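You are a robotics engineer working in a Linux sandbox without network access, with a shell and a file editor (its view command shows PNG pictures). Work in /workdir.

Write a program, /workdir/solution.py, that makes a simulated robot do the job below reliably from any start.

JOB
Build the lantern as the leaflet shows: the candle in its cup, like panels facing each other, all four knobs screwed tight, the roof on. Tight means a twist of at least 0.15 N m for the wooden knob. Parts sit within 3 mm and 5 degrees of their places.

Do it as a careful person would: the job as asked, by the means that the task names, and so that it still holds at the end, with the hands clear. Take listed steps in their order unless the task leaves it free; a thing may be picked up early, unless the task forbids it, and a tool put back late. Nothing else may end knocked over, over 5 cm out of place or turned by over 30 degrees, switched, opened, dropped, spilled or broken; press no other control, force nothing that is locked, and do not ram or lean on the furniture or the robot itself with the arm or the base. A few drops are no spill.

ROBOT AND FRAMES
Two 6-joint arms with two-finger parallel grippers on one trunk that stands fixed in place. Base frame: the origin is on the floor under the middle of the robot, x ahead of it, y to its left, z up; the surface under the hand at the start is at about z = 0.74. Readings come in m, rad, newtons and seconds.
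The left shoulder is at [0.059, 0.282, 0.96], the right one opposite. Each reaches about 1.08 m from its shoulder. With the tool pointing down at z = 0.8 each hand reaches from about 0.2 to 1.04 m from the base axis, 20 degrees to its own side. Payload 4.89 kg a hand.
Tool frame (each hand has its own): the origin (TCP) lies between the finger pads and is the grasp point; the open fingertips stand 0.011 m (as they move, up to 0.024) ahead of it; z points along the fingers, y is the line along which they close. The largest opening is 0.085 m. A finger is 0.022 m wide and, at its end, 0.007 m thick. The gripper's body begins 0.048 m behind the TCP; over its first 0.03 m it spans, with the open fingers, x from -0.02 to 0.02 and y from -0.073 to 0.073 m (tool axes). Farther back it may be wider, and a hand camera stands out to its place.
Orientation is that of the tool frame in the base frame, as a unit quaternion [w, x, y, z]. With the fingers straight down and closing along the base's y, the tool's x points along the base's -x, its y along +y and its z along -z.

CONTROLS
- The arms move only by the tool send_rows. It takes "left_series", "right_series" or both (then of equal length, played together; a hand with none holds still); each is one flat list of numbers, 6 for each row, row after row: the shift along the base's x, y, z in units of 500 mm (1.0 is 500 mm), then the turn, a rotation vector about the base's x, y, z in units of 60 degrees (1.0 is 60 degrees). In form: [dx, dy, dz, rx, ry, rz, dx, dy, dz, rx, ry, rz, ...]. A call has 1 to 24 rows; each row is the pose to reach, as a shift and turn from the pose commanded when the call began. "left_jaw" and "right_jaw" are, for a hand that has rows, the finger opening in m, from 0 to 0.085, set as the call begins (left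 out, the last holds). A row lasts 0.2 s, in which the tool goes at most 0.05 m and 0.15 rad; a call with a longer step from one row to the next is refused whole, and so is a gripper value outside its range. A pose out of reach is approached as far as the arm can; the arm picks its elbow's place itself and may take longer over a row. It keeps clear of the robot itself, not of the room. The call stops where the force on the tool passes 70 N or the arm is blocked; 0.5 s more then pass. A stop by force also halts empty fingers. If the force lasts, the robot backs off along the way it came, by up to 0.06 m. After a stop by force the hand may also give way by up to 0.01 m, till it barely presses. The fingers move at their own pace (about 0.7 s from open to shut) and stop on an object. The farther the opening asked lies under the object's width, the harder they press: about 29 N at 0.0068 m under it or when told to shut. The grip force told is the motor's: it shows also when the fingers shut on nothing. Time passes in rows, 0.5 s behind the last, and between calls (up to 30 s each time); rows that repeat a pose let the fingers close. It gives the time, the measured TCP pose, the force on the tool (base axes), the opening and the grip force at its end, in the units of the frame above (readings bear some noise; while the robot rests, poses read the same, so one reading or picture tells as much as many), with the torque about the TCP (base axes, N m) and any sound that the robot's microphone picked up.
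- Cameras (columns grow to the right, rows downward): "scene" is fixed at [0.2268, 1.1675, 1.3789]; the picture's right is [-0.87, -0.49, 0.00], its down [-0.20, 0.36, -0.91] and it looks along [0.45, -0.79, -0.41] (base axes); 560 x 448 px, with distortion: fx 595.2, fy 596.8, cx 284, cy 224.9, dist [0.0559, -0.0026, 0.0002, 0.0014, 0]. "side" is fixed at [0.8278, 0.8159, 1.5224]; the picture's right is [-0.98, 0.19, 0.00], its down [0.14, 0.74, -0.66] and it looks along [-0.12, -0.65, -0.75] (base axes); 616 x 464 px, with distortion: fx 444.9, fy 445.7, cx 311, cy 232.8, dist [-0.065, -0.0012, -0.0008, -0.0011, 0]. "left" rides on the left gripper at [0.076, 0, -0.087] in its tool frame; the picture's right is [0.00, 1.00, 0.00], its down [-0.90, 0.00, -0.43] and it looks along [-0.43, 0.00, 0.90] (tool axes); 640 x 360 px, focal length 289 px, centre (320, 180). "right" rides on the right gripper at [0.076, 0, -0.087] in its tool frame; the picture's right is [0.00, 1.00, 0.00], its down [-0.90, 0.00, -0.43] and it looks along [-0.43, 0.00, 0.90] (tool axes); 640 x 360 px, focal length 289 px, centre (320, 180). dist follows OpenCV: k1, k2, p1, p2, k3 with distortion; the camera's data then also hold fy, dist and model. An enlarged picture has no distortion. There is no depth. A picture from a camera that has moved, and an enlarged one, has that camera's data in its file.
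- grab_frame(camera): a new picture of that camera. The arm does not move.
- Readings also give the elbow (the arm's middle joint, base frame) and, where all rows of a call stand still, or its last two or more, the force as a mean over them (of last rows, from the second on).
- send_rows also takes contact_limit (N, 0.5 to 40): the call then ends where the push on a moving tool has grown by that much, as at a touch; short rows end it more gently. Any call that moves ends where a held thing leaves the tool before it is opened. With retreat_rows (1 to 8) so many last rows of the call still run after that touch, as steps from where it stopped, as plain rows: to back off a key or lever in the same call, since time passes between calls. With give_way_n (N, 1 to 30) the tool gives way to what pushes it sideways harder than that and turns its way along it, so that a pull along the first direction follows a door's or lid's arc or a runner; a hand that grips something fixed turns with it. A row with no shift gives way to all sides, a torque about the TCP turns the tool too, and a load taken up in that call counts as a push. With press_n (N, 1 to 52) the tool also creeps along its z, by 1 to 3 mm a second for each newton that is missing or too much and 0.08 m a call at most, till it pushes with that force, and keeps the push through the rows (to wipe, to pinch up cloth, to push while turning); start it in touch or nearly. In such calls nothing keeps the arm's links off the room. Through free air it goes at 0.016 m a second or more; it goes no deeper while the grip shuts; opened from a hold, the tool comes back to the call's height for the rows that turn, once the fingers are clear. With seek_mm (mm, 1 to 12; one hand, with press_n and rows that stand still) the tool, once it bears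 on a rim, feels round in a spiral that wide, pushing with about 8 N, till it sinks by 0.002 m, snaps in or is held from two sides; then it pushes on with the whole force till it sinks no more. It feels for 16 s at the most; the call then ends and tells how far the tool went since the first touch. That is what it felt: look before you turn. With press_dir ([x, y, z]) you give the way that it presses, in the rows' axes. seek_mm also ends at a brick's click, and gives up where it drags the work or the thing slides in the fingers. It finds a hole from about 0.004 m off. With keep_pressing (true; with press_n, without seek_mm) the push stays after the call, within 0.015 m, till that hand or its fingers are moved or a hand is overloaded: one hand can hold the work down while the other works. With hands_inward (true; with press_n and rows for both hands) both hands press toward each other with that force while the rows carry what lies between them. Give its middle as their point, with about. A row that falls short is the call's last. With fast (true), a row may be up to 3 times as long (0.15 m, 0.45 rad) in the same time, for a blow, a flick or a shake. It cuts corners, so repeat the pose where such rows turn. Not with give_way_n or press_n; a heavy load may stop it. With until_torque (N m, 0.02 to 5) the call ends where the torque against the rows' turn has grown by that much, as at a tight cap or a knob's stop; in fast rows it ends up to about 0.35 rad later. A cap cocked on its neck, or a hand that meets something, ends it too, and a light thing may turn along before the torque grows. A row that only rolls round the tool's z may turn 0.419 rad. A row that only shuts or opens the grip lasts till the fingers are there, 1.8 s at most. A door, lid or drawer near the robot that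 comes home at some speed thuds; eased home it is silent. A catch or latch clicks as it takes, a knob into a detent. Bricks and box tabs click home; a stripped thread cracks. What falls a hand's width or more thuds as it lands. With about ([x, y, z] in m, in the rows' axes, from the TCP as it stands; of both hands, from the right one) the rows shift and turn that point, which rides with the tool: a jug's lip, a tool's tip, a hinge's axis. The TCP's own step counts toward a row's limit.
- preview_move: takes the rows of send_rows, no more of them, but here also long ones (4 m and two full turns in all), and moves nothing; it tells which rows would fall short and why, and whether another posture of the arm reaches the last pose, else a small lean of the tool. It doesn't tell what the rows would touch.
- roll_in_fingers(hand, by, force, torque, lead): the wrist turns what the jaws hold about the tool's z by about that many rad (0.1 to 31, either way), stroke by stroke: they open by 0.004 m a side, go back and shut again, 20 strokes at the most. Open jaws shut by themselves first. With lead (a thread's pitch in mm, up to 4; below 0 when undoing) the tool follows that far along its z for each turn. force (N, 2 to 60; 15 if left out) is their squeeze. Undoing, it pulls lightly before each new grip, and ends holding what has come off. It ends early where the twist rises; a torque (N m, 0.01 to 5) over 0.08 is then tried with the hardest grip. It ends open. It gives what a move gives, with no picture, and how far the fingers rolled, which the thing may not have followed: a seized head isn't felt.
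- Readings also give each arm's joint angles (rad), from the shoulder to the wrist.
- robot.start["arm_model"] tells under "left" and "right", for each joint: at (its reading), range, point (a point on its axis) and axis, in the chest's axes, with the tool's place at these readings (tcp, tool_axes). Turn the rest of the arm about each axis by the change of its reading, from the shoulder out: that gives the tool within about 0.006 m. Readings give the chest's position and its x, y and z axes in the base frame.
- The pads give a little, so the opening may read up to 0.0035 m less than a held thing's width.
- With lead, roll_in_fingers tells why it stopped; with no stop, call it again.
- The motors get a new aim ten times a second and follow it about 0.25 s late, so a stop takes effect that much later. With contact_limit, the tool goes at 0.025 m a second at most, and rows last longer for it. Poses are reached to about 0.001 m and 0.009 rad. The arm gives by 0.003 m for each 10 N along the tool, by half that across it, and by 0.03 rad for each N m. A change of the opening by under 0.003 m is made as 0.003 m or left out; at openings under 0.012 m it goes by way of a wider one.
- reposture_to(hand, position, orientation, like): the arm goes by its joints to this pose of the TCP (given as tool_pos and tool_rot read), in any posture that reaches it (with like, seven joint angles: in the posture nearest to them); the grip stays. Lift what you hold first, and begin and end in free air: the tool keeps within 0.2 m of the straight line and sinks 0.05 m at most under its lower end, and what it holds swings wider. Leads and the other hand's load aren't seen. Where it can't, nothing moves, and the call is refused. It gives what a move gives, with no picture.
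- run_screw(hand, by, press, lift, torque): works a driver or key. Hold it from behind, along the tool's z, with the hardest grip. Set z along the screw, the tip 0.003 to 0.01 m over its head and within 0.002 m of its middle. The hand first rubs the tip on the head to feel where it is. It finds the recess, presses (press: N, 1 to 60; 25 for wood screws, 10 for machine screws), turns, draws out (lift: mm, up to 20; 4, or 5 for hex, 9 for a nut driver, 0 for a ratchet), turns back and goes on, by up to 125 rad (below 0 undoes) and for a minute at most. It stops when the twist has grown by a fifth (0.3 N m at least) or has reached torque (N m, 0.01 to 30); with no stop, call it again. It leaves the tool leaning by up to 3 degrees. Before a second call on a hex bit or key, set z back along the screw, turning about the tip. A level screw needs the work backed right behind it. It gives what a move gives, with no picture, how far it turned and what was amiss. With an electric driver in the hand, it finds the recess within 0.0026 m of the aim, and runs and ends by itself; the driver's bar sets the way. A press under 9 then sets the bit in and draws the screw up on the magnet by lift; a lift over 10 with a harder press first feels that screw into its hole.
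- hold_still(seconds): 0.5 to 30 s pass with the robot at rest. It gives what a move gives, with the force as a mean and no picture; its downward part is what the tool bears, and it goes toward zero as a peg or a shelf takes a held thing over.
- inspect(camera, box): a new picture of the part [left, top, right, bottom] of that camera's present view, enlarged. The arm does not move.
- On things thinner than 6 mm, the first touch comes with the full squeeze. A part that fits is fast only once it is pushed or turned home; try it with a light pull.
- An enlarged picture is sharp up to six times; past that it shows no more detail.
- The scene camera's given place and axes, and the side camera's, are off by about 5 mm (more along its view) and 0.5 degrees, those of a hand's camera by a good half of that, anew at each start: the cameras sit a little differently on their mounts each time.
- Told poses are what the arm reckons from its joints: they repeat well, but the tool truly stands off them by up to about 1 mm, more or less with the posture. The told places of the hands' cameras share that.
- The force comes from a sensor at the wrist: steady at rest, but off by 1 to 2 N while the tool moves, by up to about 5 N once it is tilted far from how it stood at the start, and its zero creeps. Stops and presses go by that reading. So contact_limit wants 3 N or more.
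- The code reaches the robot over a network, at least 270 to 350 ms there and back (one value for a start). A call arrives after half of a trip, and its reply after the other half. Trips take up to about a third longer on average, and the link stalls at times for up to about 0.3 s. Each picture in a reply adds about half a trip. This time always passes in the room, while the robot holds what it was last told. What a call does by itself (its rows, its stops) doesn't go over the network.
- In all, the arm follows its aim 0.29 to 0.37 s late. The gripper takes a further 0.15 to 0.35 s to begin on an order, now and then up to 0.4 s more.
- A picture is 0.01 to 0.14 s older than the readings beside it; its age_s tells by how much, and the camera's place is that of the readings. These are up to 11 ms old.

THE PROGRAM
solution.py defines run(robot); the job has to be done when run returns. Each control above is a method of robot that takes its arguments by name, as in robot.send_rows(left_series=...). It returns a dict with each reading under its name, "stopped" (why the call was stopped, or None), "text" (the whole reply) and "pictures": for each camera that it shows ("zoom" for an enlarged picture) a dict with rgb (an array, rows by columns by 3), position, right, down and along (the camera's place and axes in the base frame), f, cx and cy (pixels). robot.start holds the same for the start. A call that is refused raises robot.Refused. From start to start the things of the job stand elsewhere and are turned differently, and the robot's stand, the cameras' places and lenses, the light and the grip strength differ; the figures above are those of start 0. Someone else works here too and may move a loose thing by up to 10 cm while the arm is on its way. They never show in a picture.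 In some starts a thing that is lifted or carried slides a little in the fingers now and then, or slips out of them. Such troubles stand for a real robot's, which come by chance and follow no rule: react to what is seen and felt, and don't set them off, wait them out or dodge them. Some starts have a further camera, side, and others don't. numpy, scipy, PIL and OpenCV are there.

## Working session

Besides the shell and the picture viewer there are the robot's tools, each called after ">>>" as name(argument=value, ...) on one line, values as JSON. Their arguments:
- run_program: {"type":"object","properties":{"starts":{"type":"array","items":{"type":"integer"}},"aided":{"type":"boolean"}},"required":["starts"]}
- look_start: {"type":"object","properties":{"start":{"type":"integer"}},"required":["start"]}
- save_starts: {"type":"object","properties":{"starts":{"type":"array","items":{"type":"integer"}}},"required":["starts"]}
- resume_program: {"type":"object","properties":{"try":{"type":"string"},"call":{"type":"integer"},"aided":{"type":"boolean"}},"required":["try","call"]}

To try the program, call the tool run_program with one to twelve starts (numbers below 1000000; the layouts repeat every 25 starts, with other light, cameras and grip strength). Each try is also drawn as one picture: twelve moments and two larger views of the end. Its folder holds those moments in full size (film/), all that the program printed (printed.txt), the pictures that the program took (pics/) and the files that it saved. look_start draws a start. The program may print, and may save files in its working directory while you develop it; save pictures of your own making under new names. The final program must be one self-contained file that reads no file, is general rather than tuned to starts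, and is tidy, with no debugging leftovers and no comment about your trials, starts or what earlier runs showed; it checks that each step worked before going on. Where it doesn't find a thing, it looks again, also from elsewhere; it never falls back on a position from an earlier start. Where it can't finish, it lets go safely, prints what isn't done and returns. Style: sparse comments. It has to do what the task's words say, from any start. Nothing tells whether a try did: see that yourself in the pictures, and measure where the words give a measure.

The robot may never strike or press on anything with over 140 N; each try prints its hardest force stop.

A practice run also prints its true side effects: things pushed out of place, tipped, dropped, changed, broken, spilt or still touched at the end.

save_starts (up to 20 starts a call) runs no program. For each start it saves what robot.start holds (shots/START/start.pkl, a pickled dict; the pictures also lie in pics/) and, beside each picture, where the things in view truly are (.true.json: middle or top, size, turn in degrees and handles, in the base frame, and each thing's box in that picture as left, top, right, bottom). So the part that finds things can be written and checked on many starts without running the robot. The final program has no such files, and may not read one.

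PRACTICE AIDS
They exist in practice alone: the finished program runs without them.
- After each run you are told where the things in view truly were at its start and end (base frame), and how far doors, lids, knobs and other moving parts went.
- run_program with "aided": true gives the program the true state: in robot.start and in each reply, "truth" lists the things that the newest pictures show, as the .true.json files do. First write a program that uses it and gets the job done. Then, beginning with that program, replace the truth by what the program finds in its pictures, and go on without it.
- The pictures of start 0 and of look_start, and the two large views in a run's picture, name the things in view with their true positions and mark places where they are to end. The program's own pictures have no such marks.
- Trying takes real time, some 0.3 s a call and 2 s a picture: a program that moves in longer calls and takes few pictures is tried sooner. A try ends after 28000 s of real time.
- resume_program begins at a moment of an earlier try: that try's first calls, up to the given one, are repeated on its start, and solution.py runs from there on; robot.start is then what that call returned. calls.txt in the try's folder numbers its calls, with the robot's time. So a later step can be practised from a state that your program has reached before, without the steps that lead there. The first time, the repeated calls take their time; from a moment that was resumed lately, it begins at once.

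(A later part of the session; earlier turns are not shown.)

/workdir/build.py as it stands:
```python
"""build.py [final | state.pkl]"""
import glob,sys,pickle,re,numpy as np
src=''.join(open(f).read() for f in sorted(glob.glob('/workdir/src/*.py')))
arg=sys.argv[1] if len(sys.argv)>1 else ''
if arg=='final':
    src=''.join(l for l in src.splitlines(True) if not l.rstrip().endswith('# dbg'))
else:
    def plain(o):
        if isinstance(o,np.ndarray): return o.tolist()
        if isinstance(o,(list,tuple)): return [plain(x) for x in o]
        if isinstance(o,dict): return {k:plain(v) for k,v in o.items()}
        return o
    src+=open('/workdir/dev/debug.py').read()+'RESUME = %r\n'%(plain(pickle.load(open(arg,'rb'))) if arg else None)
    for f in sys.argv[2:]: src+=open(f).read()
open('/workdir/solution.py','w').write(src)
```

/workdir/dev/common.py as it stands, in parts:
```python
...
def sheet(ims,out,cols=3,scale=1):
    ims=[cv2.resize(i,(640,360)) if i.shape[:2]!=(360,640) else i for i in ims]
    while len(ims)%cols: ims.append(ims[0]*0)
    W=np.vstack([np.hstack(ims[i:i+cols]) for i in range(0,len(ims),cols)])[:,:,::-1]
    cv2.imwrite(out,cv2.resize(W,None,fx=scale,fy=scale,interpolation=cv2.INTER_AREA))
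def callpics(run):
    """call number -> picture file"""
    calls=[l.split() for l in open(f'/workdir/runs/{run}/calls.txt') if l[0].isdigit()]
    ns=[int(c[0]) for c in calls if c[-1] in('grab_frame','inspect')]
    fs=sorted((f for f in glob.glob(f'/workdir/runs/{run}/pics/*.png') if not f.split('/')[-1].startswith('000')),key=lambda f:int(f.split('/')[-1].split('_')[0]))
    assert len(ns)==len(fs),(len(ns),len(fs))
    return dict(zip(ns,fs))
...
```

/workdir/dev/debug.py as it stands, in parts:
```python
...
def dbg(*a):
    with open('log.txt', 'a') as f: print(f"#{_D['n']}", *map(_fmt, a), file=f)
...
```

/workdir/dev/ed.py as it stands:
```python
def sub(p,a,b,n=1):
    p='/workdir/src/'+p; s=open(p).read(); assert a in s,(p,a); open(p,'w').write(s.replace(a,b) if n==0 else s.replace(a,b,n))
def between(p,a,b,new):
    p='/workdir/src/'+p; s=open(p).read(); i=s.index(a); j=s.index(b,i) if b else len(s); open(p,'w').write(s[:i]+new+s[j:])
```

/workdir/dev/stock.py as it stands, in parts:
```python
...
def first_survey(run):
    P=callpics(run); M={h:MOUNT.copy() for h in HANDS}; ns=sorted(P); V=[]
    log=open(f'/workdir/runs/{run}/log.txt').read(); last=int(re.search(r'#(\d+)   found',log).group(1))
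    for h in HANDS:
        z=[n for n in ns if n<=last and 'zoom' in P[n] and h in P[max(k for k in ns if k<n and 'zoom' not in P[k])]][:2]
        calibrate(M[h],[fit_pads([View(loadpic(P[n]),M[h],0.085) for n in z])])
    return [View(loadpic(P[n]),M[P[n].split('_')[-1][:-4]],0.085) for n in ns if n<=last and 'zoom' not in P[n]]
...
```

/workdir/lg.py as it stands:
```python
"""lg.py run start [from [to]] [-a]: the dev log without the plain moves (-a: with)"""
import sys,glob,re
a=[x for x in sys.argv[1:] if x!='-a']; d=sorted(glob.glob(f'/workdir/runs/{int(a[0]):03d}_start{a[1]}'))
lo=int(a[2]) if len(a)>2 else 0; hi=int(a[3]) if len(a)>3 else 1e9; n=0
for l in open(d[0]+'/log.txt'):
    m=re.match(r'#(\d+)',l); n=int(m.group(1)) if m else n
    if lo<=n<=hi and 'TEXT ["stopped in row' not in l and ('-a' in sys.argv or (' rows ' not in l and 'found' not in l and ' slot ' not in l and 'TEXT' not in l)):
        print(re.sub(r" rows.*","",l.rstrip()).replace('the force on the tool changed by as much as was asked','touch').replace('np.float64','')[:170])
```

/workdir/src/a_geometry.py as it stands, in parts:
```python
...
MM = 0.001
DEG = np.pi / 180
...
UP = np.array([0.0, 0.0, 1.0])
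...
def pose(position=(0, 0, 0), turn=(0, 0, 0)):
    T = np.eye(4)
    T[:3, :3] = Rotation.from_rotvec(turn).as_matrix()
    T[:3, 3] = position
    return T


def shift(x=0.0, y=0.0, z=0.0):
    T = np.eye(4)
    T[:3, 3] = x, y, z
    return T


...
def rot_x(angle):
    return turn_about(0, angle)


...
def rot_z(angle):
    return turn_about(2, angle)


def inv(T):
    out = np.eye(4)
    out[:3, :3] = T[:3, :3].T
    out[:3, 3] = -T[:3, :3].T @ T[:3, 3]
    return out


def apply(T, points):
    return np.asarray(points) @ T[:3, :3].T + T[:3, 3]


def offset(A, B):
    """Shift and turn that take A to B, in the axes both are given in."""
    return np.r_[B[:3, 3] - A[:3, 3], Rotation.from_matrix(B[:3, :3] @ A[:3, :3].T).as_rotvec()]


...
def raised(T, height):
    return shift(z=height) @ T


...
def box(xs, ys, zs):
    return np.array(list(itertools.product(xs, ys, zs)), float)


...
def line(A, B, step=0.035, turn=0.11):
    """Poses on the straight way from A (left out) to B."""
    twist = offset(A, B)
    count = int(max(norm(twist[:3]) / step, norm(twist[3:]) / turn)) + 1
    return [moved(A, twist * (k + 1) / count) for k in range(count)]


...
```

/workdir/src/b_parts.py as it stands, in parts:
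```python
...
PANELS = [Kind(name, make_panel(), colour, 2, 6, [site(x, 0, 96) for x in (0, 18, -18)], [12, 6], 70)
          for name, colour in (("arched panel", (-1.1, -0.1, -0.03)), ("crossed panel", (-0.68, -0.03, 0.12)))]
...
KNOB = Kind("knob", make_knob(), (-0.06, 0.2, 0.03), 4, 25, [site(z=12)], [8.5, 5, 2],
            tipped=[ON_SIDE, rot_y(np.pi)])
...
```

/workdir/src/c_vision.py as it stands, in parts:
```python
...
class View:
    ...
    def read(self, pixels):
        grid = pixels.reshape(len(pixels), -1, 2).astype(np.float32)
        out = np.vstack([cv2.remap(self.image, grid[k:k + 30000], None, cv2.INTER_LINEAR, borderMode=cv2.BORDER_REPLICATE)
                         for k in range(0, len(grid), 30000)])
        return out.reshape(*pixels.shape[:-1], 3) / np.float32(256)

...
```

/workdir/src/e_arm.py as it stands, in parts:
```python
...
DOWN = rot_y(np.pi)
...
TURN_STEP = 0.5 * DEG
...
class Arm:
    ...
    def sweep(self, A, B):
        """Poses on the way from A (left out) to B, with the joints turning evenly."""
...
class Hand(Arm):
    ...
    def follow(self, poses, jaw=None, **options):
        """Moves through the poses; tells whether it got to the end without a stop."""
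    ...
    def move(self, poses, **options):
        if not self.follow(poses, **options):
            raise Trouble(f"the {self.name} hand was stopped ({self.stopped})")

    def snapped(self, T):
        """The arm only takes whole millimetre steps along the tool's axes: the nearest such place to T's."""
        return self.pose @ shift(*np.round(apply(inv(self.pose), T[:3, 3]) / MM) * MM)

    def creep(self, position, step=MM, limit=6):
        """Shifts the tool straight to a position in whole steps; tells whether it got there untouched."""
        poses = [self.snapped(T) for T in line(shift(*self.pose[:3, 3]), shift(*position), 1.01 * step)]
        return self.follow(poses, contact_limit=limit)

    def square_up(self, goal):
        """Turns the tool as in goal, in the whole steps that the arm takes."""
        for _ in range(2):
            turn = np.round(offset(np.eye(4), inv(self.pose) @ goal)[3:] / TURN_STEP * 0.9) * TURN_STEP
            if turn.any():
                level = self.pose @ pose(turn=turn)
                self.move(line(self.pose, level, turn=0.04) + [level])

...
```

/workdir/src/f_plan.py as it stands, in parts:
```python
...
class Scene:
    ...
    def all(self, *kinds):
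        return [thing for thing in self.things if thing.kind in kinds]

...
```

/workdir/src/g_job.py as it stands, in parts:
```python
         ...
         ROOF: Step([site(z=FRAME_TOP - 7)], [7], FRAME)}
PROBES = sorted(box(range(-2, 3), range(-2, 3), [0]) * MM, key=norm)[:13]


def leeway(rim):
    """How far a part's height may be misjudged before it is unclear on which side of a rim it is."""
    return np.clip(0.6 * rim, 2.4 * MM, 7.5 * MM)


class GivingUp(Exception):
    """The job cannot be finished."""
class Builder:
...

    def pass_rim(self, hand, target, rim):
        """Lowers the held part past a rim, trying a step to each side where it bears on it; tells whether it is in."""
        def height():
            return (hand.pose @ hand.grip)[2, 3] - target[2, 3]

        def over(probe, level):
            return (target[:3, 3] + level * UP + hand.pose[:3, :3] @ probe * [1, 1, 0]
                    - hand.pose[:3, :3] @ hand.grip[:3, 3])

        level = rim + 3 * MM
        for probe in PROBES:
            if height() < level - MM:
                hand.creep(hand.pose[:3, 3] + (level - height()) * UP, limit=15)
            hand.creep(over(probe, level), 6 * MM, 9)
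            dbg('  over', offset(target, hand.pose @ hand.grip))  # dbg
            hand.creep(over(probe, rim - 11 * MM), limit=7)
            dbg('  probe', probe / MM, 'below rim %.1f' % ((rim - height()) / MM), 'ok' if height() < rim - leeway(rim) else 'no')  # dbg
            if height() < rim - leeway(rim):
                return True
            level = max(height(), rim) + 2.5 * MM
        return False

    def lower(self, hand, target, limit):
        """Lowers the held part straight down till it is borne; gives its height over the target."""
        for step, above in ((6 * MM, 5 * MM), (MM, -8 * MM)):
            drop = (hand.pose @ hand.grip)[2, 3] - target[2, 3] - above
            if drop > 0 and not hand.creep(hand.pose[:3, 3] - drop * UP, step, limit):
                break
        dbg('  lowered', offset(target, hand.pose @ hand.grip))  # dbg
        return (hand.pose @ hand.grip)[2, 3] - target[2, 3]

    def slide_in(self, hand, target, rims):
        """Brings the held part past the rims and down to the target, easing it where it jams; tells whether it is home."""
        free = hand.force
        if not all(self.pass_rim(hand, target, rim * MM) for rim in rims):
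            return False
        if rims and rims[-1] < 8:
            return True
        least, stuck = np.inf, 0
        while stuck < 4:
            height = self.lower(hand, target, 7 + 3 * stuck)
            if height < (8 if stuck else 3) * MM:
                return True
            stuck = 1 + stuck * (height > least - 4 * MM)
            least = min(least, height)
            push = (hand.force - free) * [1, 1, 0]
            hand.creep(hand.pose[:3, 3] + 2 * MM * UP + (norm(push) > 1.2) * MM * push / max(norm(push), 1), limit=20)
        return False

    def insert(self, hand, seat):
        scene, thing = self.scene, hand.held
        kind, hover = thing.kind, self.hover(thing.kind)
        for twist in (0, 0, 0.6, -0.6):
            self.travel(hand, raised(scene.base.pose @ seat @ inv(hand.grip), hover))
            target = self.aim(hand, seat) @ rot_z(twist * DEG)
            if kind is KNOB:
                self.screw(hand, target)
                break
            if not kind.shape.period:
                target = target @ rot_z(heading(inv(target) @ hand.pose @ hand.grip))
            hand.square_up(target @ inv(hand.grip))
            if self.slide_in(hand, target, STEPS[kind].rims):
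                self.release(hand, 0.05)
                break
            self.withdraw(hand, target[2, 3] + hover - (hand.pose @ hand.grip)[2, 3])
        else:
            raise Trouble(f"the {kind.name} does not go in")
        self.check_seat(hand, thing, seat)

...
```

View /workdir/m1.png

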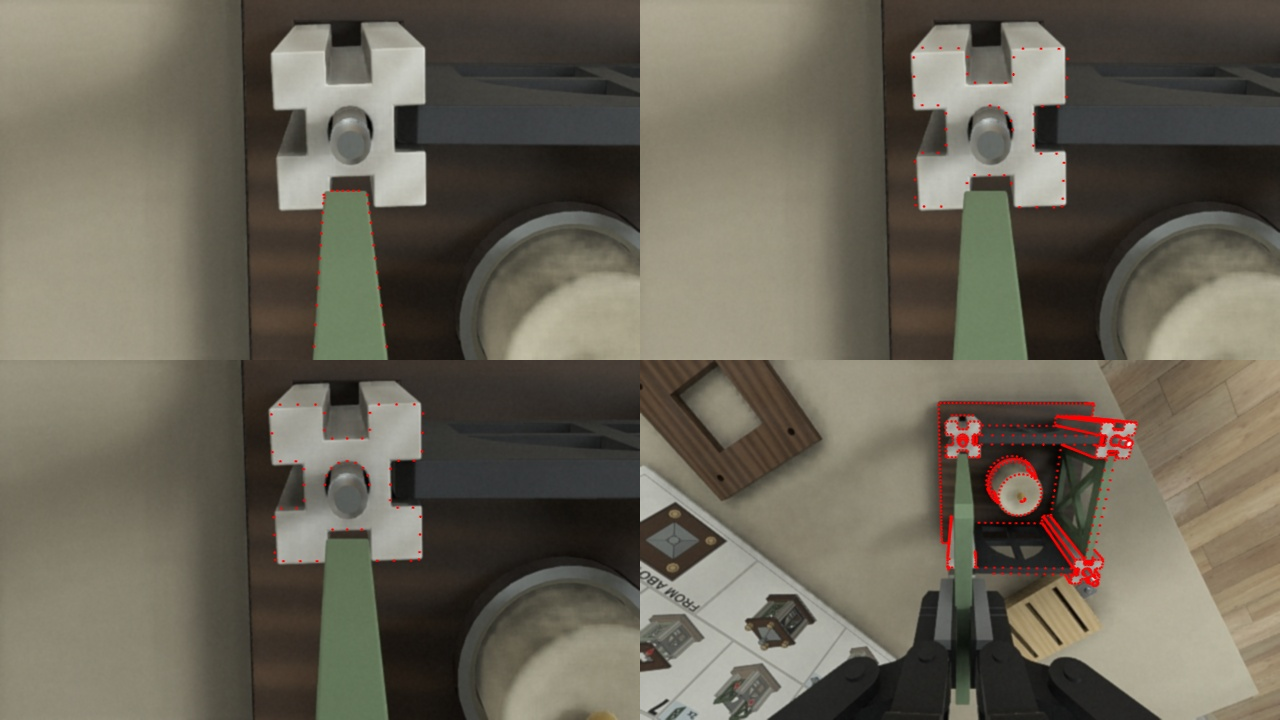

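```bash
cd /workdir && python3 - <<'E'
exec(open('dev/common.py').read())
P=callpics('017_start28')
fs=[P[n] for n in sorted(P) if n in (312,353,399,299,300,342,343)]
print(fs)
sheet([cv2.imread(f)[:,:,::-1] for f in [P[353],P[399],P[342],P[343]]],'m1.png',2)
E
```

```text
['/workdir/runs/017_start28/pics/344_left.png', '/workdir/runs/017_start28/pics/345_zoom.png', '/workdir/runs/017_start28/pics/358_zoom.png', '/workdir/runs/017_start28/pics/389_left.png', '/workdir/runs/017_start28/pics/390_zoom.png', '/workdir/runs/017_start28/pics/401_zoom.png', '/workdir/runs/017_start28/pics/449_zoom.png']
```

View /workdir/m1.png

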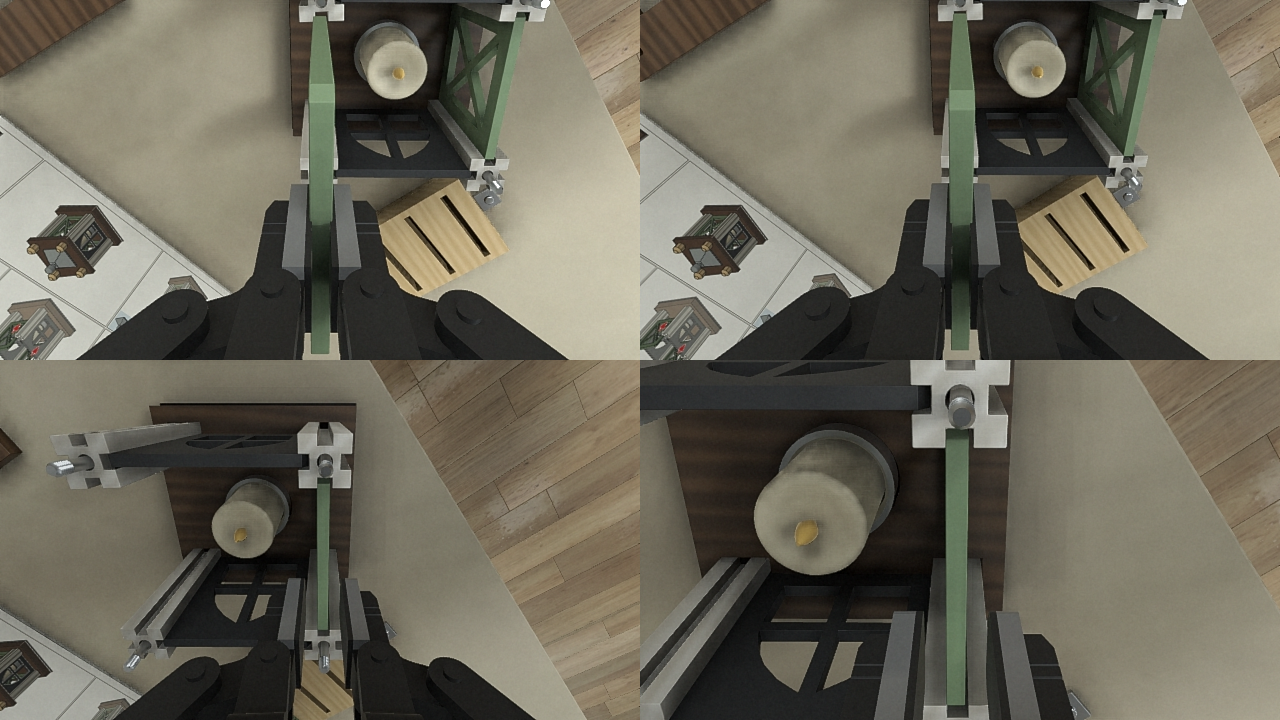

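```bash
cd /workdir && for r in 014 015 016 017; do python3 sm.py $r 2>/dev/null | tr -d '\n' | sed 's/0[0-9][0-9]_start/\n&/g' | python3 -c "
import sys,re
for l in sys.stdin:
    l=re.sub(r' [gc]<[^>]*> q \S{4} \S{4}','',l)
    if l.strip(): print(l.split()[0], ' '.join(m for m in re.findall(r'(?:arch|cros|top)([.+J]*)',l) if m))
"; done
```

```text
014_start1 +JJJ + ++ +JJJJJ++JJJJJ+JJJJJ+JJJJJ
014_start2 +++++J + ++JJJJ + +
014_start3 
014_start5 + + ++ ++ +++++++++++++
014_start8 +++++J ++++ ++ ++JJJJ +
014_start12 
015_start9 
015_start10 
015_start11 
015_start13 
015_start14 
015_start15 
015_start17 
015_start18 
015_start20 
015_start21 
015_start22 
015_start23 
016_start9 +J + + .+ +
016_start10 + + + ...+ +
016_start11 +J +JJ .....+JJ +JJ
016_start13 + .+ + + +
016_start14 + + + + +
016_start15 .+ .+ .+ + ...+
016_start17 + .+ + + +
016_start18 + .+ .+ .+ +
016_start20 + + + + .+
016_start21 .+ + + + +
017_start25 ...+ + .+ .+ +
017_start26 
017_start27 + .+J
017_start28 + + .......+ ......................+ .+
017_start29 + .........+JJ + .....+ +
017_start31 +
017_start33 
```

```bash
cd /workdir && grep -H -B2 "left the tool" runs/01[4567]_start*/log.txt | grep -v "TEXT \[\"stopped" | sed 's/runs\///; s/\/log.txt//; s/the commanded pose.*//; s/F\[.*rows/rows/' | cut -c1-190; grep -H "SETBACK" runs/016_start*/log.txt | sed 's/runs\///; s/\/log.txt//'
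```

```text
016_start11-#386   width 0.042
016_start11-#387 R (922.9 -295.2 791.0|-95.6 t0.1) w42.0 rows 4 {} (922.6 -295.6 791.6|-95.6 t0.3)
016_start11:#388 TEXT ['stopped in row 17 (right hand): the held thing left the tool; 
--
016_start21-#121   width 0.0241
016_start21-#122 L (778.6 357.7 868.8|170.9 t0.1) w24.1 rows 4 {} (778.3 357.7 869.4|170.9 t0.1)
016_start21:#123 TEXT ['heard: thud', 'stopped in row 14 (left hand): the held thing left the tool; 
--
016_start21-#203   width 0.0241
016_start21-#204 L (967.5 385.8 869.3|149.4 t7.8) w24.1 rows 4 {} (967.3 385.9 868.8|149.4 t7.7)
016_start21:#205 TEXT ['heard: thud', 'stopped in row 15 (left hand): the held thing left the tool; 
--
016_start9-#310 R (804.1 -218.0 766.6|-139.9 t0.2) w42.0 rows 1 {'right_jaw': 0.0} (804.4 -218.3 766.3|-139.8 t0.2)
016_start9-#310   width 0.042
016_start9:#311 TEXT ['stopped in row 4 (right hand): the held thing left the tool; 
--
017_start31-#127 L (819.7 284.5 869.2|-158.7 t0.2) w23.9 rows 4 {} (820.0 284.6 869.4|-158.7 t0.1)
017_start31-#128 L (774.1 327.7 1017.3|-178.3 t0.2) w23.9 rows 22 {} (774.3 327.8 1017.2|-178.6 t0.2)
017_start31:#129 TEXT ['heard: thud', 'stopped in row 8 (left hand): the held thing left the tool; 
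--
017_start31-#232 L (761.6 114.6 854.2|89.9 t0.1) w6.0 rows 1 {'left_jaw': 0.0} (761.6 114.6 854.1|89.9 t0.1)
017_start31-#232   width 0.006
017_start31:#233 TEXT ['stopped in row 4 (left hand): the held thing left the tool; 
016_start11:#82 SETBACK the candle is not where it was
016_start11:#138 SETBACK the candle is not where it was
016_start11:#388 SETBACK the top frame is not in the fingers
016_start13:#252 SETBACK the fingers did not get the knob
016_start15:#90 SETBACK the cup is not where it was
016_start20:#60 SETBACK the cup is not in the fingers
016_start21:#123 SETBACK the post is not in the fingers
016_start21:#205 SETBACK the post is not in the fingers
016_start9:#182 SETBACK the arched panel is not in the fingers
016_start9:#311 SETBACK the top frame is not in the fingers
```

```bash
cd /workdir && python3 - <<'E'
exec(open('dev/ed.py').read())
sub('e_arm.py','''    def square_up(self, goal):''','''    def descend(self, position, limit=9):
        """Comes down to a position more finely than in whole steps, by leaning a little on the way."""
        steps = apply(inv(self.pose), position) / MM
        x, y, _ = (steps - np.round(steps)) / max(steps[2], 15)
        turn = pose(turn=np.round(np.array([-y, x, 0]) / TURN_STEP) * TURN_STEP)
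        start = self.snapped(shift(*position[:2], self.pose[2, 3]))
        drop = round(apply(inv(start), position)[2] / MM)
        poses = [start @ turn @ shift(z=k * MM) for k in [0, *range(drop, 0, -5)[::-1]]]
        return self.follow([start] + poses + [poses[-1], poses[-1] @ inv(turn)], contact_limit=limit)

    def square_up(self, goal):''')
E
grep -n "snapped\|creep" src/*.py | head -20
```

```text
src/e_arm.py:120:    def snapped(self, T):
src/e_arm.py:124:    def creep(self, position, step=MM, limit=6):
src/e_arm.py:126:        poses = [self.snapped(T) for T in line(shift(*self.pose[:3, 3]), shift(*position), 1.01 * step)]
src/e_arm.py:134:        start = self.snapped(shift(*position[:2], self.pose[2, 3]))
src/g_job.py:396:                hand.creep(hand.pose[:3, 3] + (level - height()) * UP, limit=15)
src/g_job.py:397:            hand.creep(over(probe, level), 6 * MM, 9)
src/g_job.py:399:            hand.creep(over(probe, rim - 11 * MM), limit=7)
src/g_job.py:410:            if drop > 0 and not hand.creep(hand.pose[:3, 3] - drop * UP, step, limit):
src/g_job.py:430:            hand.creep(hand.pose[:3, 3] + 2 * MM * UP + (norm(push) > 1.2) * MM * push / max(norm(push), 1), limit=20)
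src/g_job.py:457:            hand.creep(tip[:3, 3] + level * UP - hand.pose[:3, :3] @ hand.grip[:3, 3], 6 * MM)
```

```bash
cd /workdir && python3 - <<'E'
exec(open('dev/ed.py').read())
between('e_arm.py','    def descend(self','    def square_up(self','''    def descend(self, position):
        """Comes down to a position more finely than whole steps would, by leaning a little on the way."""
        steps = apply(inv(self.pose), position) / MM
        whole = np.round(steps)
        turn = pose(turn=np.round(np.cross(whole, steps) / max(whole @ whole, 200) / TURN_STEP) * TURN_STEP)
        way = [self.pose @ turn @ shift(*np.round(share * whole) * MM) for share in (0, 0.25, 0.5, 0.75, 1, 1)]
        return self.follow(way + [way[-1] @ inv(turn)], contact_limit=9)

''')
sub('g_job.py','''PROBES = sorted(box(range(-2, 3), range(-2, 3), [0]) * MM, key=norm)[:13]
''','''PROBES = sorted(box(range(-2, 3), range(-2, 3), [0]) * MM, key=norm)[:13]
GROOVE_PROBES = box([0], (0, 0.4, -0.4, 0.8, -0.8), [0]) * MM
''')
between('g_job.py','    def pass_rim(self','    def lower(self','''    def pass_rim(self, hand, target, rim, threaded):
        """Lowers the held part past a rim, trying a step to each side where it bears on it; tells whether it is in."""
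        def height():
            return (hand.pose @ hand.grip)[2, 3] - target[2, 3]

        def over(probe, level):
            return (target[:3, 3] + level * UP + hand.pose[:3, :3] @ probe * [1, 1, 0]
                    - hand.pose[:3, :3] @ hand.grip[:3, 3])

        for tried, probe in enumerate(GROOVE_PROBES if hand.held.kind in PANELS else PROBES):
            level = max(height() * bool(tried), rim) + 3 * MM
            if tried:
                hand.creep(hand.pose[:3, 3] + (level + 20 * MM * (not threaded) - height()) * UP, 4 * MM, 15)
            if threaded:
                hand.creep(over(probe, level), 6 * MM, 9)
            else:
                hand.descend(over(probe, level))
            dbg('  over', offset(target, hand.pose @ hand.grip), (apply(inv(hand.pose), over(probe, level)) / MM).round(2))  # dbg
            hand.creep(hand.pose[:3, 3] + (rim - 11 * MM - height()) * UP, limit=7)
            dbg('  probe', probe / MM, 'below rim %.1f' % ((rim - height()) / MM), 'ok' if height() < rim - leeway(rim) else 'no')  # dbg
            if height() < rim - leeway(rim):
                return True
        return False

''')
sub('g_job.py','''        if not all(self.pass_rim(hand, target, rim * MM) for rim in rims):''','''        if not all(self.pass_rim(hand, target, rim * MM, k > 0) for k, rim in enumerate(rims)):''')
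sub('g_job.py','for twist in (0, 0, 0.6, -0.6):','for twist in (0, 0, 0.5, -0.5, 0):')
E
cat > exp/stop_top.py <<'E'
_bi = Builder.build_in
def _bi2(s, kind):
    if kind is KNOB: raise GivingUp('enough')
    _bi(s, kind)
Builder.build_in = _bi2
E
python3 build.py runs/017_start28/state0260.pkl exp/stop_top.py; grep -n "^2[56][0-9] " runs/017_start28/calls.txt | sed -n 9,13p
```

```text
258:258 631.1 s send_rows
259:259 631.5 s grab_frame
260:260 632.1 s inspect
261:261 636.0 s send_rows
262:262 636.3 s grab_frame
```

>>> resume_program(try="runs/017_start28", call=260)

```text
start 28: the program ran to its end; ended at 901 s after 116 calls; force stops 0; side effects: none; picture: runs/018_start28/film.png
truly, at the start (base frame, m): lantern base middle [0.778, 0.018, 0.815], turned 142.0 degrees; candle cup middle [0.954, 0.017, 0.749], turned 74.0 degrees; flameless candle middle [0.66, -0.413, 0.778], turned 71.0 degrees; corner post middle [0.656, 0.279, 0.795], turned -114.0 degrees; corner post middle [0.938, 0.325, 0.795], turned -98.0 degrees; corner post middle [1.0, 0.374, 0.795], turned -47.0 degrees; corner post middle [0.768, 0.392, 0.795], turned -78.0 degrees; arched panel middle [0.762, 0.215, 0.799], turned -90.0 degrees; crossed panel middle [0.804, 0.215, 0.799], turned -90.0 degrees; arched panel middle [0.846, 0.215, 0.799], turned -90.0 degrees; crossed panel middle [0.888, 0.215, 0.799], turned -90.0 degrees; top frame middle [0.934, -0.238, 0.746], turned -99.0 degrees; lantern roof middle [0.868, -0.47, 0.771], turned -41.0 degrees; wooden knob middle [0.794, -0.371, 0.753], turned -178.0 degrees; wooden knob middle [0.763, -0.323, 0.753], turned -33.0 degrees; wooden knob middle [0.712, -0.249, 0.753], turned -75.0 degrees
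truly, at the end (base frame, m): lantern base middle [0.728, 0.011, 0.815], turned 142.0 degrees; candle cup middle [0.729, 0.01, 0.771], turned -23.0 degrees; flameless candle middle [0.728, 0.01, 0.804], turned 108.0 degrees; corner post middle [0.652, 0.001, 0.817], turned -128.0 degrees; corner post middle [0.737, -0.065, 0.817], turned -128.0 degrees; corner post middle [0.805, 0.02, 0.817], turned -128.0 degrees; corner post middle [0.718, 0.087, 0.817], turned -128.0 degrees; arched panel middle [0.695, -0.032, 0.819], turned -38.0 degrees; crossed panel middle [0.686, 0.044, 0.819], turned 52.0 degrees; arched panel middle [0.761, 0.054, 0.819], turned -38.0 degrees; crossed panel middle [0.77, -0.023, 0.819], turned -128.0 degrees; top frame middle [0.728, 0.011, 0.878], turned -128.0 degrees; lantern roof middle [0.868, -0.47, 0.771], turned -41.0 degrees; wooden knob middle [0.794, -0.371, 0.753], turned -178.0 degrees; wooden knob middle [0.763, -0.323, 0.753], turned -33.0 degrees; wooden knob middle [0.712, -0.249, 0.753], turned -75.0 degrees
Giving up: enough
Not done: a knob is not built in; a roof is not built in
```

```bash
cd /workdir && python3 lg.py 18 28 | grep "over\|probe\|lowered\|=====" | cut -c1-150
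```

```text
#262 ===== arched panel cpu 1 rss 97
#276   over <-0.50 -0.53 109.05|-0.00 0.08 0.19> [-0.07  0.73  0.05]
#277   probe [0. 0. 0.] below rim -0.3 no
#279   over <1.04 0.36 109.25|0.10 -0.32 0.19> [ 0.6  -0.52 -0.1 ]
#280   probe [0.  0.4 0. ] below rim 10.5 ok
#282   lowered <0.50 0.23 0.15|-0.08 -0.14 0.19>
#286 ===== arched panel cpu 3 rss 225
#300   over <0.35 -0.03 108.90|-0.26 0.07 0.07> [ 0.3  -0.19 -0.1 ]
#301   probe [0. 0. 0.] below rim 11.0 ok
#303   lowered <-0.04 0.40 0.30|-0.30 -0.03 0.07>
#307 ===== crossed panel cpu 5 rss 240
#321   over <0.22 0.07 109.51|0.08 -0.16 -0.08> [0.19 0.13 0.51]
#322   probe [0. 0. 0.] below rim 0.2 no
#324   over <-0.68 0.57 108.71|0.08 -0.16 -0.08> [ 0.03 -0.49 -0.29]
#325   probe [0.  0.4 0. ] below rim 10.7 ok
#327   lowered <0.42 0.17 0.51|0.08 -0.16 -0.08>
#331 ===== crossed panel cpu 7 rss 279
#345   over <-0.30 0.01 109.47|0.11 0.22 -0.12> [-0.18 -0.24  0.47]
#346   probe [0. 0. 0.] below rim 10.3 ok
#348   lowered <-0.01 0.20 0.17|0.16 0.12 -0.12>
#352 ===== top frame cpu 9 rss 285
#368   over <-0.65 0.34 20.53|0.35 0.34 -0.13> [-0.13 -0.72 -0.47]
#369   probe [0. 0. 0.] below rim 11.1 ok
#371   lowered <0.28 0.60 -0.28|0.25 0.03 -0.12>
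#375 ===== knob cpu 11 rss 292
```

```bash
cd /workdir && cat > exp/lean.py <<'E'
def run(robot):
    b = Builder(robot); h = b.hands[0]
    h.move(h.sweep(h.pose, shift(0.75, 0.05, 1.1) @ rot_z(0.9) @ DOWN)); h.move([h.pose]*2)
    O = h.pose.copy()
    def show(tag): dbg(tag, offset(np.eye(4), inv(O) @ h.pose))
    for deg, o in ((1, {}), (1, {}), (-1, {}), (0.5, dict(contact_limit=9))):
        R = rot_x(deg * DEG)
        h.move([h.pose @ R], **o); show('lean %s' % deg)
        h.move(line(h.pose, h.pose @ shift(z=0.023), 0.006), **o); show(' down')
        h.move([h.pose @ inv(R)], **o); show(' unlean')
        h.move(line(h.pose, h.pose @ shift(z=-0.023), 0.006), **o); show(' up')
    for x, y in ((0, 0.3), (0, 0.5), (0, -0.3), (0, 1.4), (0.4, -1.4), (1.3, 0.2), (0, 0), (0, 0.6), (-2.4, -0.6)):
        p = apply(O, np.array([x, y, 23]) * MM)
        h.descend(p); dbg('descend', x, y, offset(np.eye(4), inv(O) @ h.pose))
        h.move([h.pose]); show(' rest')
        h.creep(h.pose[:3, 3] + 0.023 * UP, 4 * MM); show(' up')
E
python3 build.py '' exp/lean.py
```

```text
(no output)
```

>>> run_program(starts=[0])

```text
start 0: the program ran to its end; ended at 78 s after 45 calls; force stops 0; side effects: none; picture: runs/019_start0/film.png
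truly, at the start (base frame, m): lantern base middle [0.887, 0.13, 0.815], turned -97.0 degrees; candle cup middle [0.637, 0.151, 0.749], turned 94.0 degrees; flameless candle middle [0.747, 0.188, 0.778], turned -22.0 degrees; corner post middle [0.761, 0.482, 0.795], turned -102.0 degrees; corner post middle [0.785, 0.545, 0.795], turned -81.0 degrees; corner post middle [0.978, 0.347, 0.795], turned -100.0 degrees; corner post middle [0.858, 0.547, 0.795], turned -116.0 degrees; arched panel middle [0.762, 0.315, 0.799], turned -90.0 degrees; crossed panel middle [0.804, 0.315, 0.799], turned -90.0 degrees; arched panel middle [0.846, 0.315, 0.799], turned -90.0 degrees; crossed panel middle [0.888, 0.315, 0.799], turned -90.0 degrees; top frame middle [0.998, -0.127, 0.746], turned 180.0 degrees; lantern roof middle [0.797, -0.12, 0.771], turned 57.0 degrees; wooden knob middle [0.967, -0.256, 0.753], turned -32.0 degrees; wooden knob middle [0.888, -0.293, 0.753], turned 81.0 degrees; wooden knob middle [0.802, -0.31, 0.753], turned 140.0 degrees
truly, at the end (base frame, m): lantern base middle [0.887, 0.13, 0.815], turned -97.0 degrees; candle cup middle [0.637, 0.151, 0.749], turned 94.0 degrees; flameless candle middle [0.747, 0.188, 0.778], turned -22.0 degrees; corner post middle [0.761, 0.482, 0.795], turned -102.0 degrees; corner post middle [0.785, 0.545, 0.795], turned -81.0 degrees; corner post middle [0.978, 0.347, 0.795], turned -100.0 degrees; corner post middle [0.858, 0.547, 0.795], turned -116.0 degrees; arched panel middle [0.762, 0.315, 0.799], turned -90.0 degrees; crossed panel middle [0.804, 0.315, 0.799], turned -90.0 degrees; arched panel middle [0.846, 0.315, 0.799], turned -90.0 degrees; crossed panel middle [0.888, 0.315, 0.799],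 turned -90.0 degrees; top frame middle [0.998, -0.127, 0.746], turned 180.0 degrees; lantern roof middle [0.797, -0.12, 0.771], turned 57.0 degrees; wooden knob middle [0.967, -0.256, 0.753], turned -32.0 degrees; wooden knob middle [0.888, -0.293, 0.753], turned 81.0 degrees; wooden knob middle [0.802, -0.31, 0.753], turned 140.0 degrees
```

```bash
cd /workdir && grep -v " rows " runs/019_start0/log.txt
```

```text
#0 lean 1 <-0.06 0.56 -0.40|0.82 -0.12 -0.36>
#0  down <-0.52 -0.48 22.70|0.87 0.04 -0.36>
#0  unlean <-0.42 -0.69 22.90|-0.06 -0.41 -0.36>
#0  up <-0.27 -0.17 -0.10|-0.06 -0.41 -0.36>
#0 lean 1 <-0.44 0.09 0.10|0.77 -0.01 -0.36>
#0  down <-0.14 -0.01 23.10|0.77 -0.01 -0.36>
#0  unlean <-0.21 -0.09 23.00|-0.16 -0.46 -0.36>
#0  up <0.48 -0.51 0.30|-0.16 -0.46 -0.36>
#0 lean -1 <0.50 -0.65 0.40|-0.82 -0.14 -0.36>
#0  down <0.04 0.22 22.70|-0.82 -0.14 -0.36>
#0  unlean <0.25 0.31 22.80|-0.06 -0.41 -0.36>
#0  up <0.58 -0.08 0.10|-0.06 -0.41 -0.36>
#0 lean 0.5 <0.69 0.22 0.50|0.36 -0.21 -0.36>
#0  down <-0.35 -0.11 22.90|0.36 -0.21 -0.36>
#0  unlean <-0.27 -0.17 23.10|-0.06 -0.41 -0.36>
#0  up <0.28 0.03 0.20|-0.06 -0.41 -0.36>
#0 descend 0 0.3 <0.40 0.19 23.50|-0.06 -0.41 -0.36>
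#0  rest <0.32 0.25 23.40|-0.06 -0.41 -0.36>
#0  up <0.16 -0.12 0.10|-0.06 -0.41 -0.36>
#0 descend 0 0.5 <-0.24 0.19 23.20|-0.11 -0.31 -0.36>
#0  rest <-0.30 0.11 23.00|-0.11 -0.31 -0.36>
#0  up <0.12 0.16 0.20|-0.06 -0.41 -0.36>
#0 descend 0 -0.3 <-0.16 0.13 23.70|-0.11 -0.31 -0.36>
#0  rest <-0.53 0.30 23.20|-0.11 -0.31 -0.36>
#0  up <-0.14 -0.02 0.20|-0.11 -0.31 -0.36>
#0 descend 0 1.4 <-0.28 1.25 22.90|-0.11 -0.31 -0.36>
#0  rest <-0.08 1.34 22.90|-0.11 -0.31 -0.36>
#0  up <-0.00 1.28 0.30|-0.11 -0.31 -0.36>
#0 descend 0.4 -1.4 <0.78 -1.90 23.01|-0.11 -0.31 -0.36>
#0  rest <0.56 -1.86 22.91|-0.11 -0.31 -0.36>
#0  up <0.73 -1.48 0.61|-0.11 -0.31 -0.36>
#0 descend 1.3 0.2 <1.19 -0.44 21.71|-0.11 -0.31 -0.36>
#0  rest <0.97 -0.39 21.60|-0.11 -0.31 -0.36>
#0  up <1.14 -0.02 -1.00|-0.11 -0.31 -0.36>
#0 descend 0 0 <0.37 -0.17 23.40|-0.11 -0.31 -0.36>
#0  rest <0.37 -0.17 23.30|-0.11 -0.31 -0.36>
#0  up <0.69 0.22 0.20|-0.11 -0.31 -0.36>
#0 descend 0 0.6 <0.29 0.53 23.30|-0.21 -0.10 -0.36>
#0  rest <-0.71 0.56 23.20|-0.16 -0.20 -0.36>
#0  up <-0.50 0.66 0.50|-0.16 -0.20 -0.36>
#0 descend -2.4 -0.6 <-2.50 -1.20 23.29|-0.16 -0.20 -0.26>
#0  rest <-2.58 -1.14 23.29|-0.16 -0.20 -0.26>
#0  up <-1.99 -0.72 0.49|-0.16 -0.20 -0.26>
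```

```bash
cd /workdir && python3 - <<'E'
exec(open('dev/ed.py').read())
between('e_arm.py','    def descend(self','    def square_up(self','''    def rub(self):
        """Presses a millimetre down and slides to and fro the way the jaws close, so that an edge drops into its groove."""
        pressed = self.snapped(raised(self.pose, -MM))
        return self.follow([pressed @ shift(y=k * MM) for k in (0, 1, 2, 2, 1, 0, -1, -2, -2, -1, 0)], contact_limit=10)

''')
sub('g_job.py','''GROOVE_PROBES = box([0], (0, 0.4, -0.4, 0.8, -0.8), [0]) * MM
''','')
between('g_job.py','    def pass_rim(self','    def lower(self','''    def pass_rim(self, hand, target, rim):
        """Lowers the held part past a rim, trying a step to each side where it bears on it; tells whether it is in."""
        def height():
            return (hand.pose @ hand.grip)[2, 3] - target[2, 3]

        def over(probe, level):
            return (target[:3, 3] + level * UP + hand.pose[:3, :3] @ probe * [1, 1, 0]
                    - hand.pose[:3, :3] @ hand.grip[:3, 3])

        def sinks(probe):
            hand.creep(over(probe, rim - 11 * MM), limit=7)
            dbg('  probe', probe / MM, 'below rim %.1f' % ((rim - height()) / MM), 'ok' if height() < rim - leeway(rim) else 'no')  # dbg
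            return height() < rim - leeway(rim)

        level, thin = rim + 3 * MM, hand.held.kind in PANELS
        for probe in PROBES[:3] if thin else PROBES:
            if height() < level - MM:
                hand.creep(hand.pose[:3, 3] + (level - height()) * UP, limit=15)
            hand.creep(over(probe, level), 6 * MM, 9)
            dbg('  over', offset(target, hand.pose @ hand.grip))  # dbg
            if sinks(probe):
                return True
            for _ in range(2 * thin):
                hand.rub()
                if sinks(probe):
                    return True
            level = max(height(), rim) + 2.5 * MM
        return False

''')
sub('g_job.py','''        if not all(self.pass_rim(hand, target, rim * MM, k > 0) for k, rim in enumerate(rims)):''','''        if not all(self.pass_rim(hand, target, rim * MM) for rim in rims):''')
E
cat > exp/stop_top.py <<'E'
_bi = Builder.build_in
def _bi2(s, kind):
    if kind is KNOB: raise GivingUp('enough')
    _bi(s, kind)
Builder.build_in = _bi2
E
cat > exp/mis.py <<'E'
_aim = Builder.aim
_off = iter([(1.0, 0), (-0.8, 0.5), (0.9, -0.5), (-1.2, 0)])
def _aim2(s, h, seat):
    y, a = next(_off, (0, 0)); return _aim(s, h, seat) @ shift(y=y * MM) @ rot_z(a * DEG)
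Builder.aim = _aim2
E
python3 build.py runs/017_start28/state0260.pkl exp/stop_top.py exp/mis.py
```

```text
(no output)
```

>>> resume_program(try="runs/017_start28", call=260)

```text
start 28: the program ran to its end; ended at 1006 s after 165 calls; force stops 0; side effects: none; picture: runs/020_start28/film.png
truly, at the start (base frame, m): lantern base middle [0.778, 0.018, 0.815], turned 142.0 degrees; candle cup middle [0.954, 0.017, 0.749], turned 74.0 degrees; flameless candle middle [0.66, -0.413, 0.778], turned 71.0 degrees; corner post middle [0.656, 0.279, 0.795], turned -114.0 degrees; corner post middle [0.938, 0.325, 0.795], turned -98.0 degrees; corner post middle [1.0, 0.374, 0.795], turned -47.0 degrees; corner post middle [0.768, 0.392, 0.795], turned -78.0 degrees; arched panel middle [0.762, 0.215, 0.799], turned -90.0 degrees; crossed panel middle [0.804, 0.215, 0.799], turned -90.0 degrees; arched panel middle [0.846, 0.215, 0.799], turned -90.0 degrees; crossed panel middle [0.888, 0.215, 0.799], turned -90.0 degrees; top frame middle [0.934, -0.238, 0.746], turned -99.0 degrees; lantern roof middle [0.868, -0.47, 0.771], turned -41.0 degrees; wooden knob middle [0.794, -0.371, 0.753], turned -178.0 degrees; wooden knob middle [0.763, -0.323, 0.753], turned -33.0 degrees; wooden knob middle [0.712, -0.249, 0.753], turned -75.0 degrees
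truly, at the end (base frame, m): lantern base middle [0.728, 0.011, 0.815], turned 142.0 degrees; candle cup middle [0.729, 0.01, 0.771], turned -23.0 degrees; flameless candle middle [0.728, 0.01, 0.804], turned 108.0 degrees; corner post middle [0.652, 0.001, 0.817], turned -128.0 degrees; corner post middle [0.738, -0.065, 0.817], turned -128.0 degrees; corner post middle [0.805, 0.021, 0.817], turned -128.0 degrees; corner post middle [0.719, 0.087, 0.817], turned -127.0 degrees; arched panel middle [0.695, -0.032, 0.819], turned -38.0 degrees; crossed panel middle [0.686, 0.044, 0.819], turned 52.0 degrees; arched panel middle [0.762, 0.054, 0.819], turned -38.0 degrees; crossed panel middle [0.771, -0.023, 0.819], turned -128.0 degrees; top frame middle [0.728, 0.011, 0.878], turned -128.0 degrees; lantern roof middle [0.868, -0.47, 0.771], turned -41.0 degrees; wooden knob middle [0.794, -0.371, 0.753], turned -178.0 degrees; wooden knob middle [0.763, -0.323, 0.753], turned -33.0 degrees; wooden knob middle [0.712, -0.249, 0.753], turned -75.0 degrees
Giving up: enough
Not done: a knob is not built in; a roof is not built in
```

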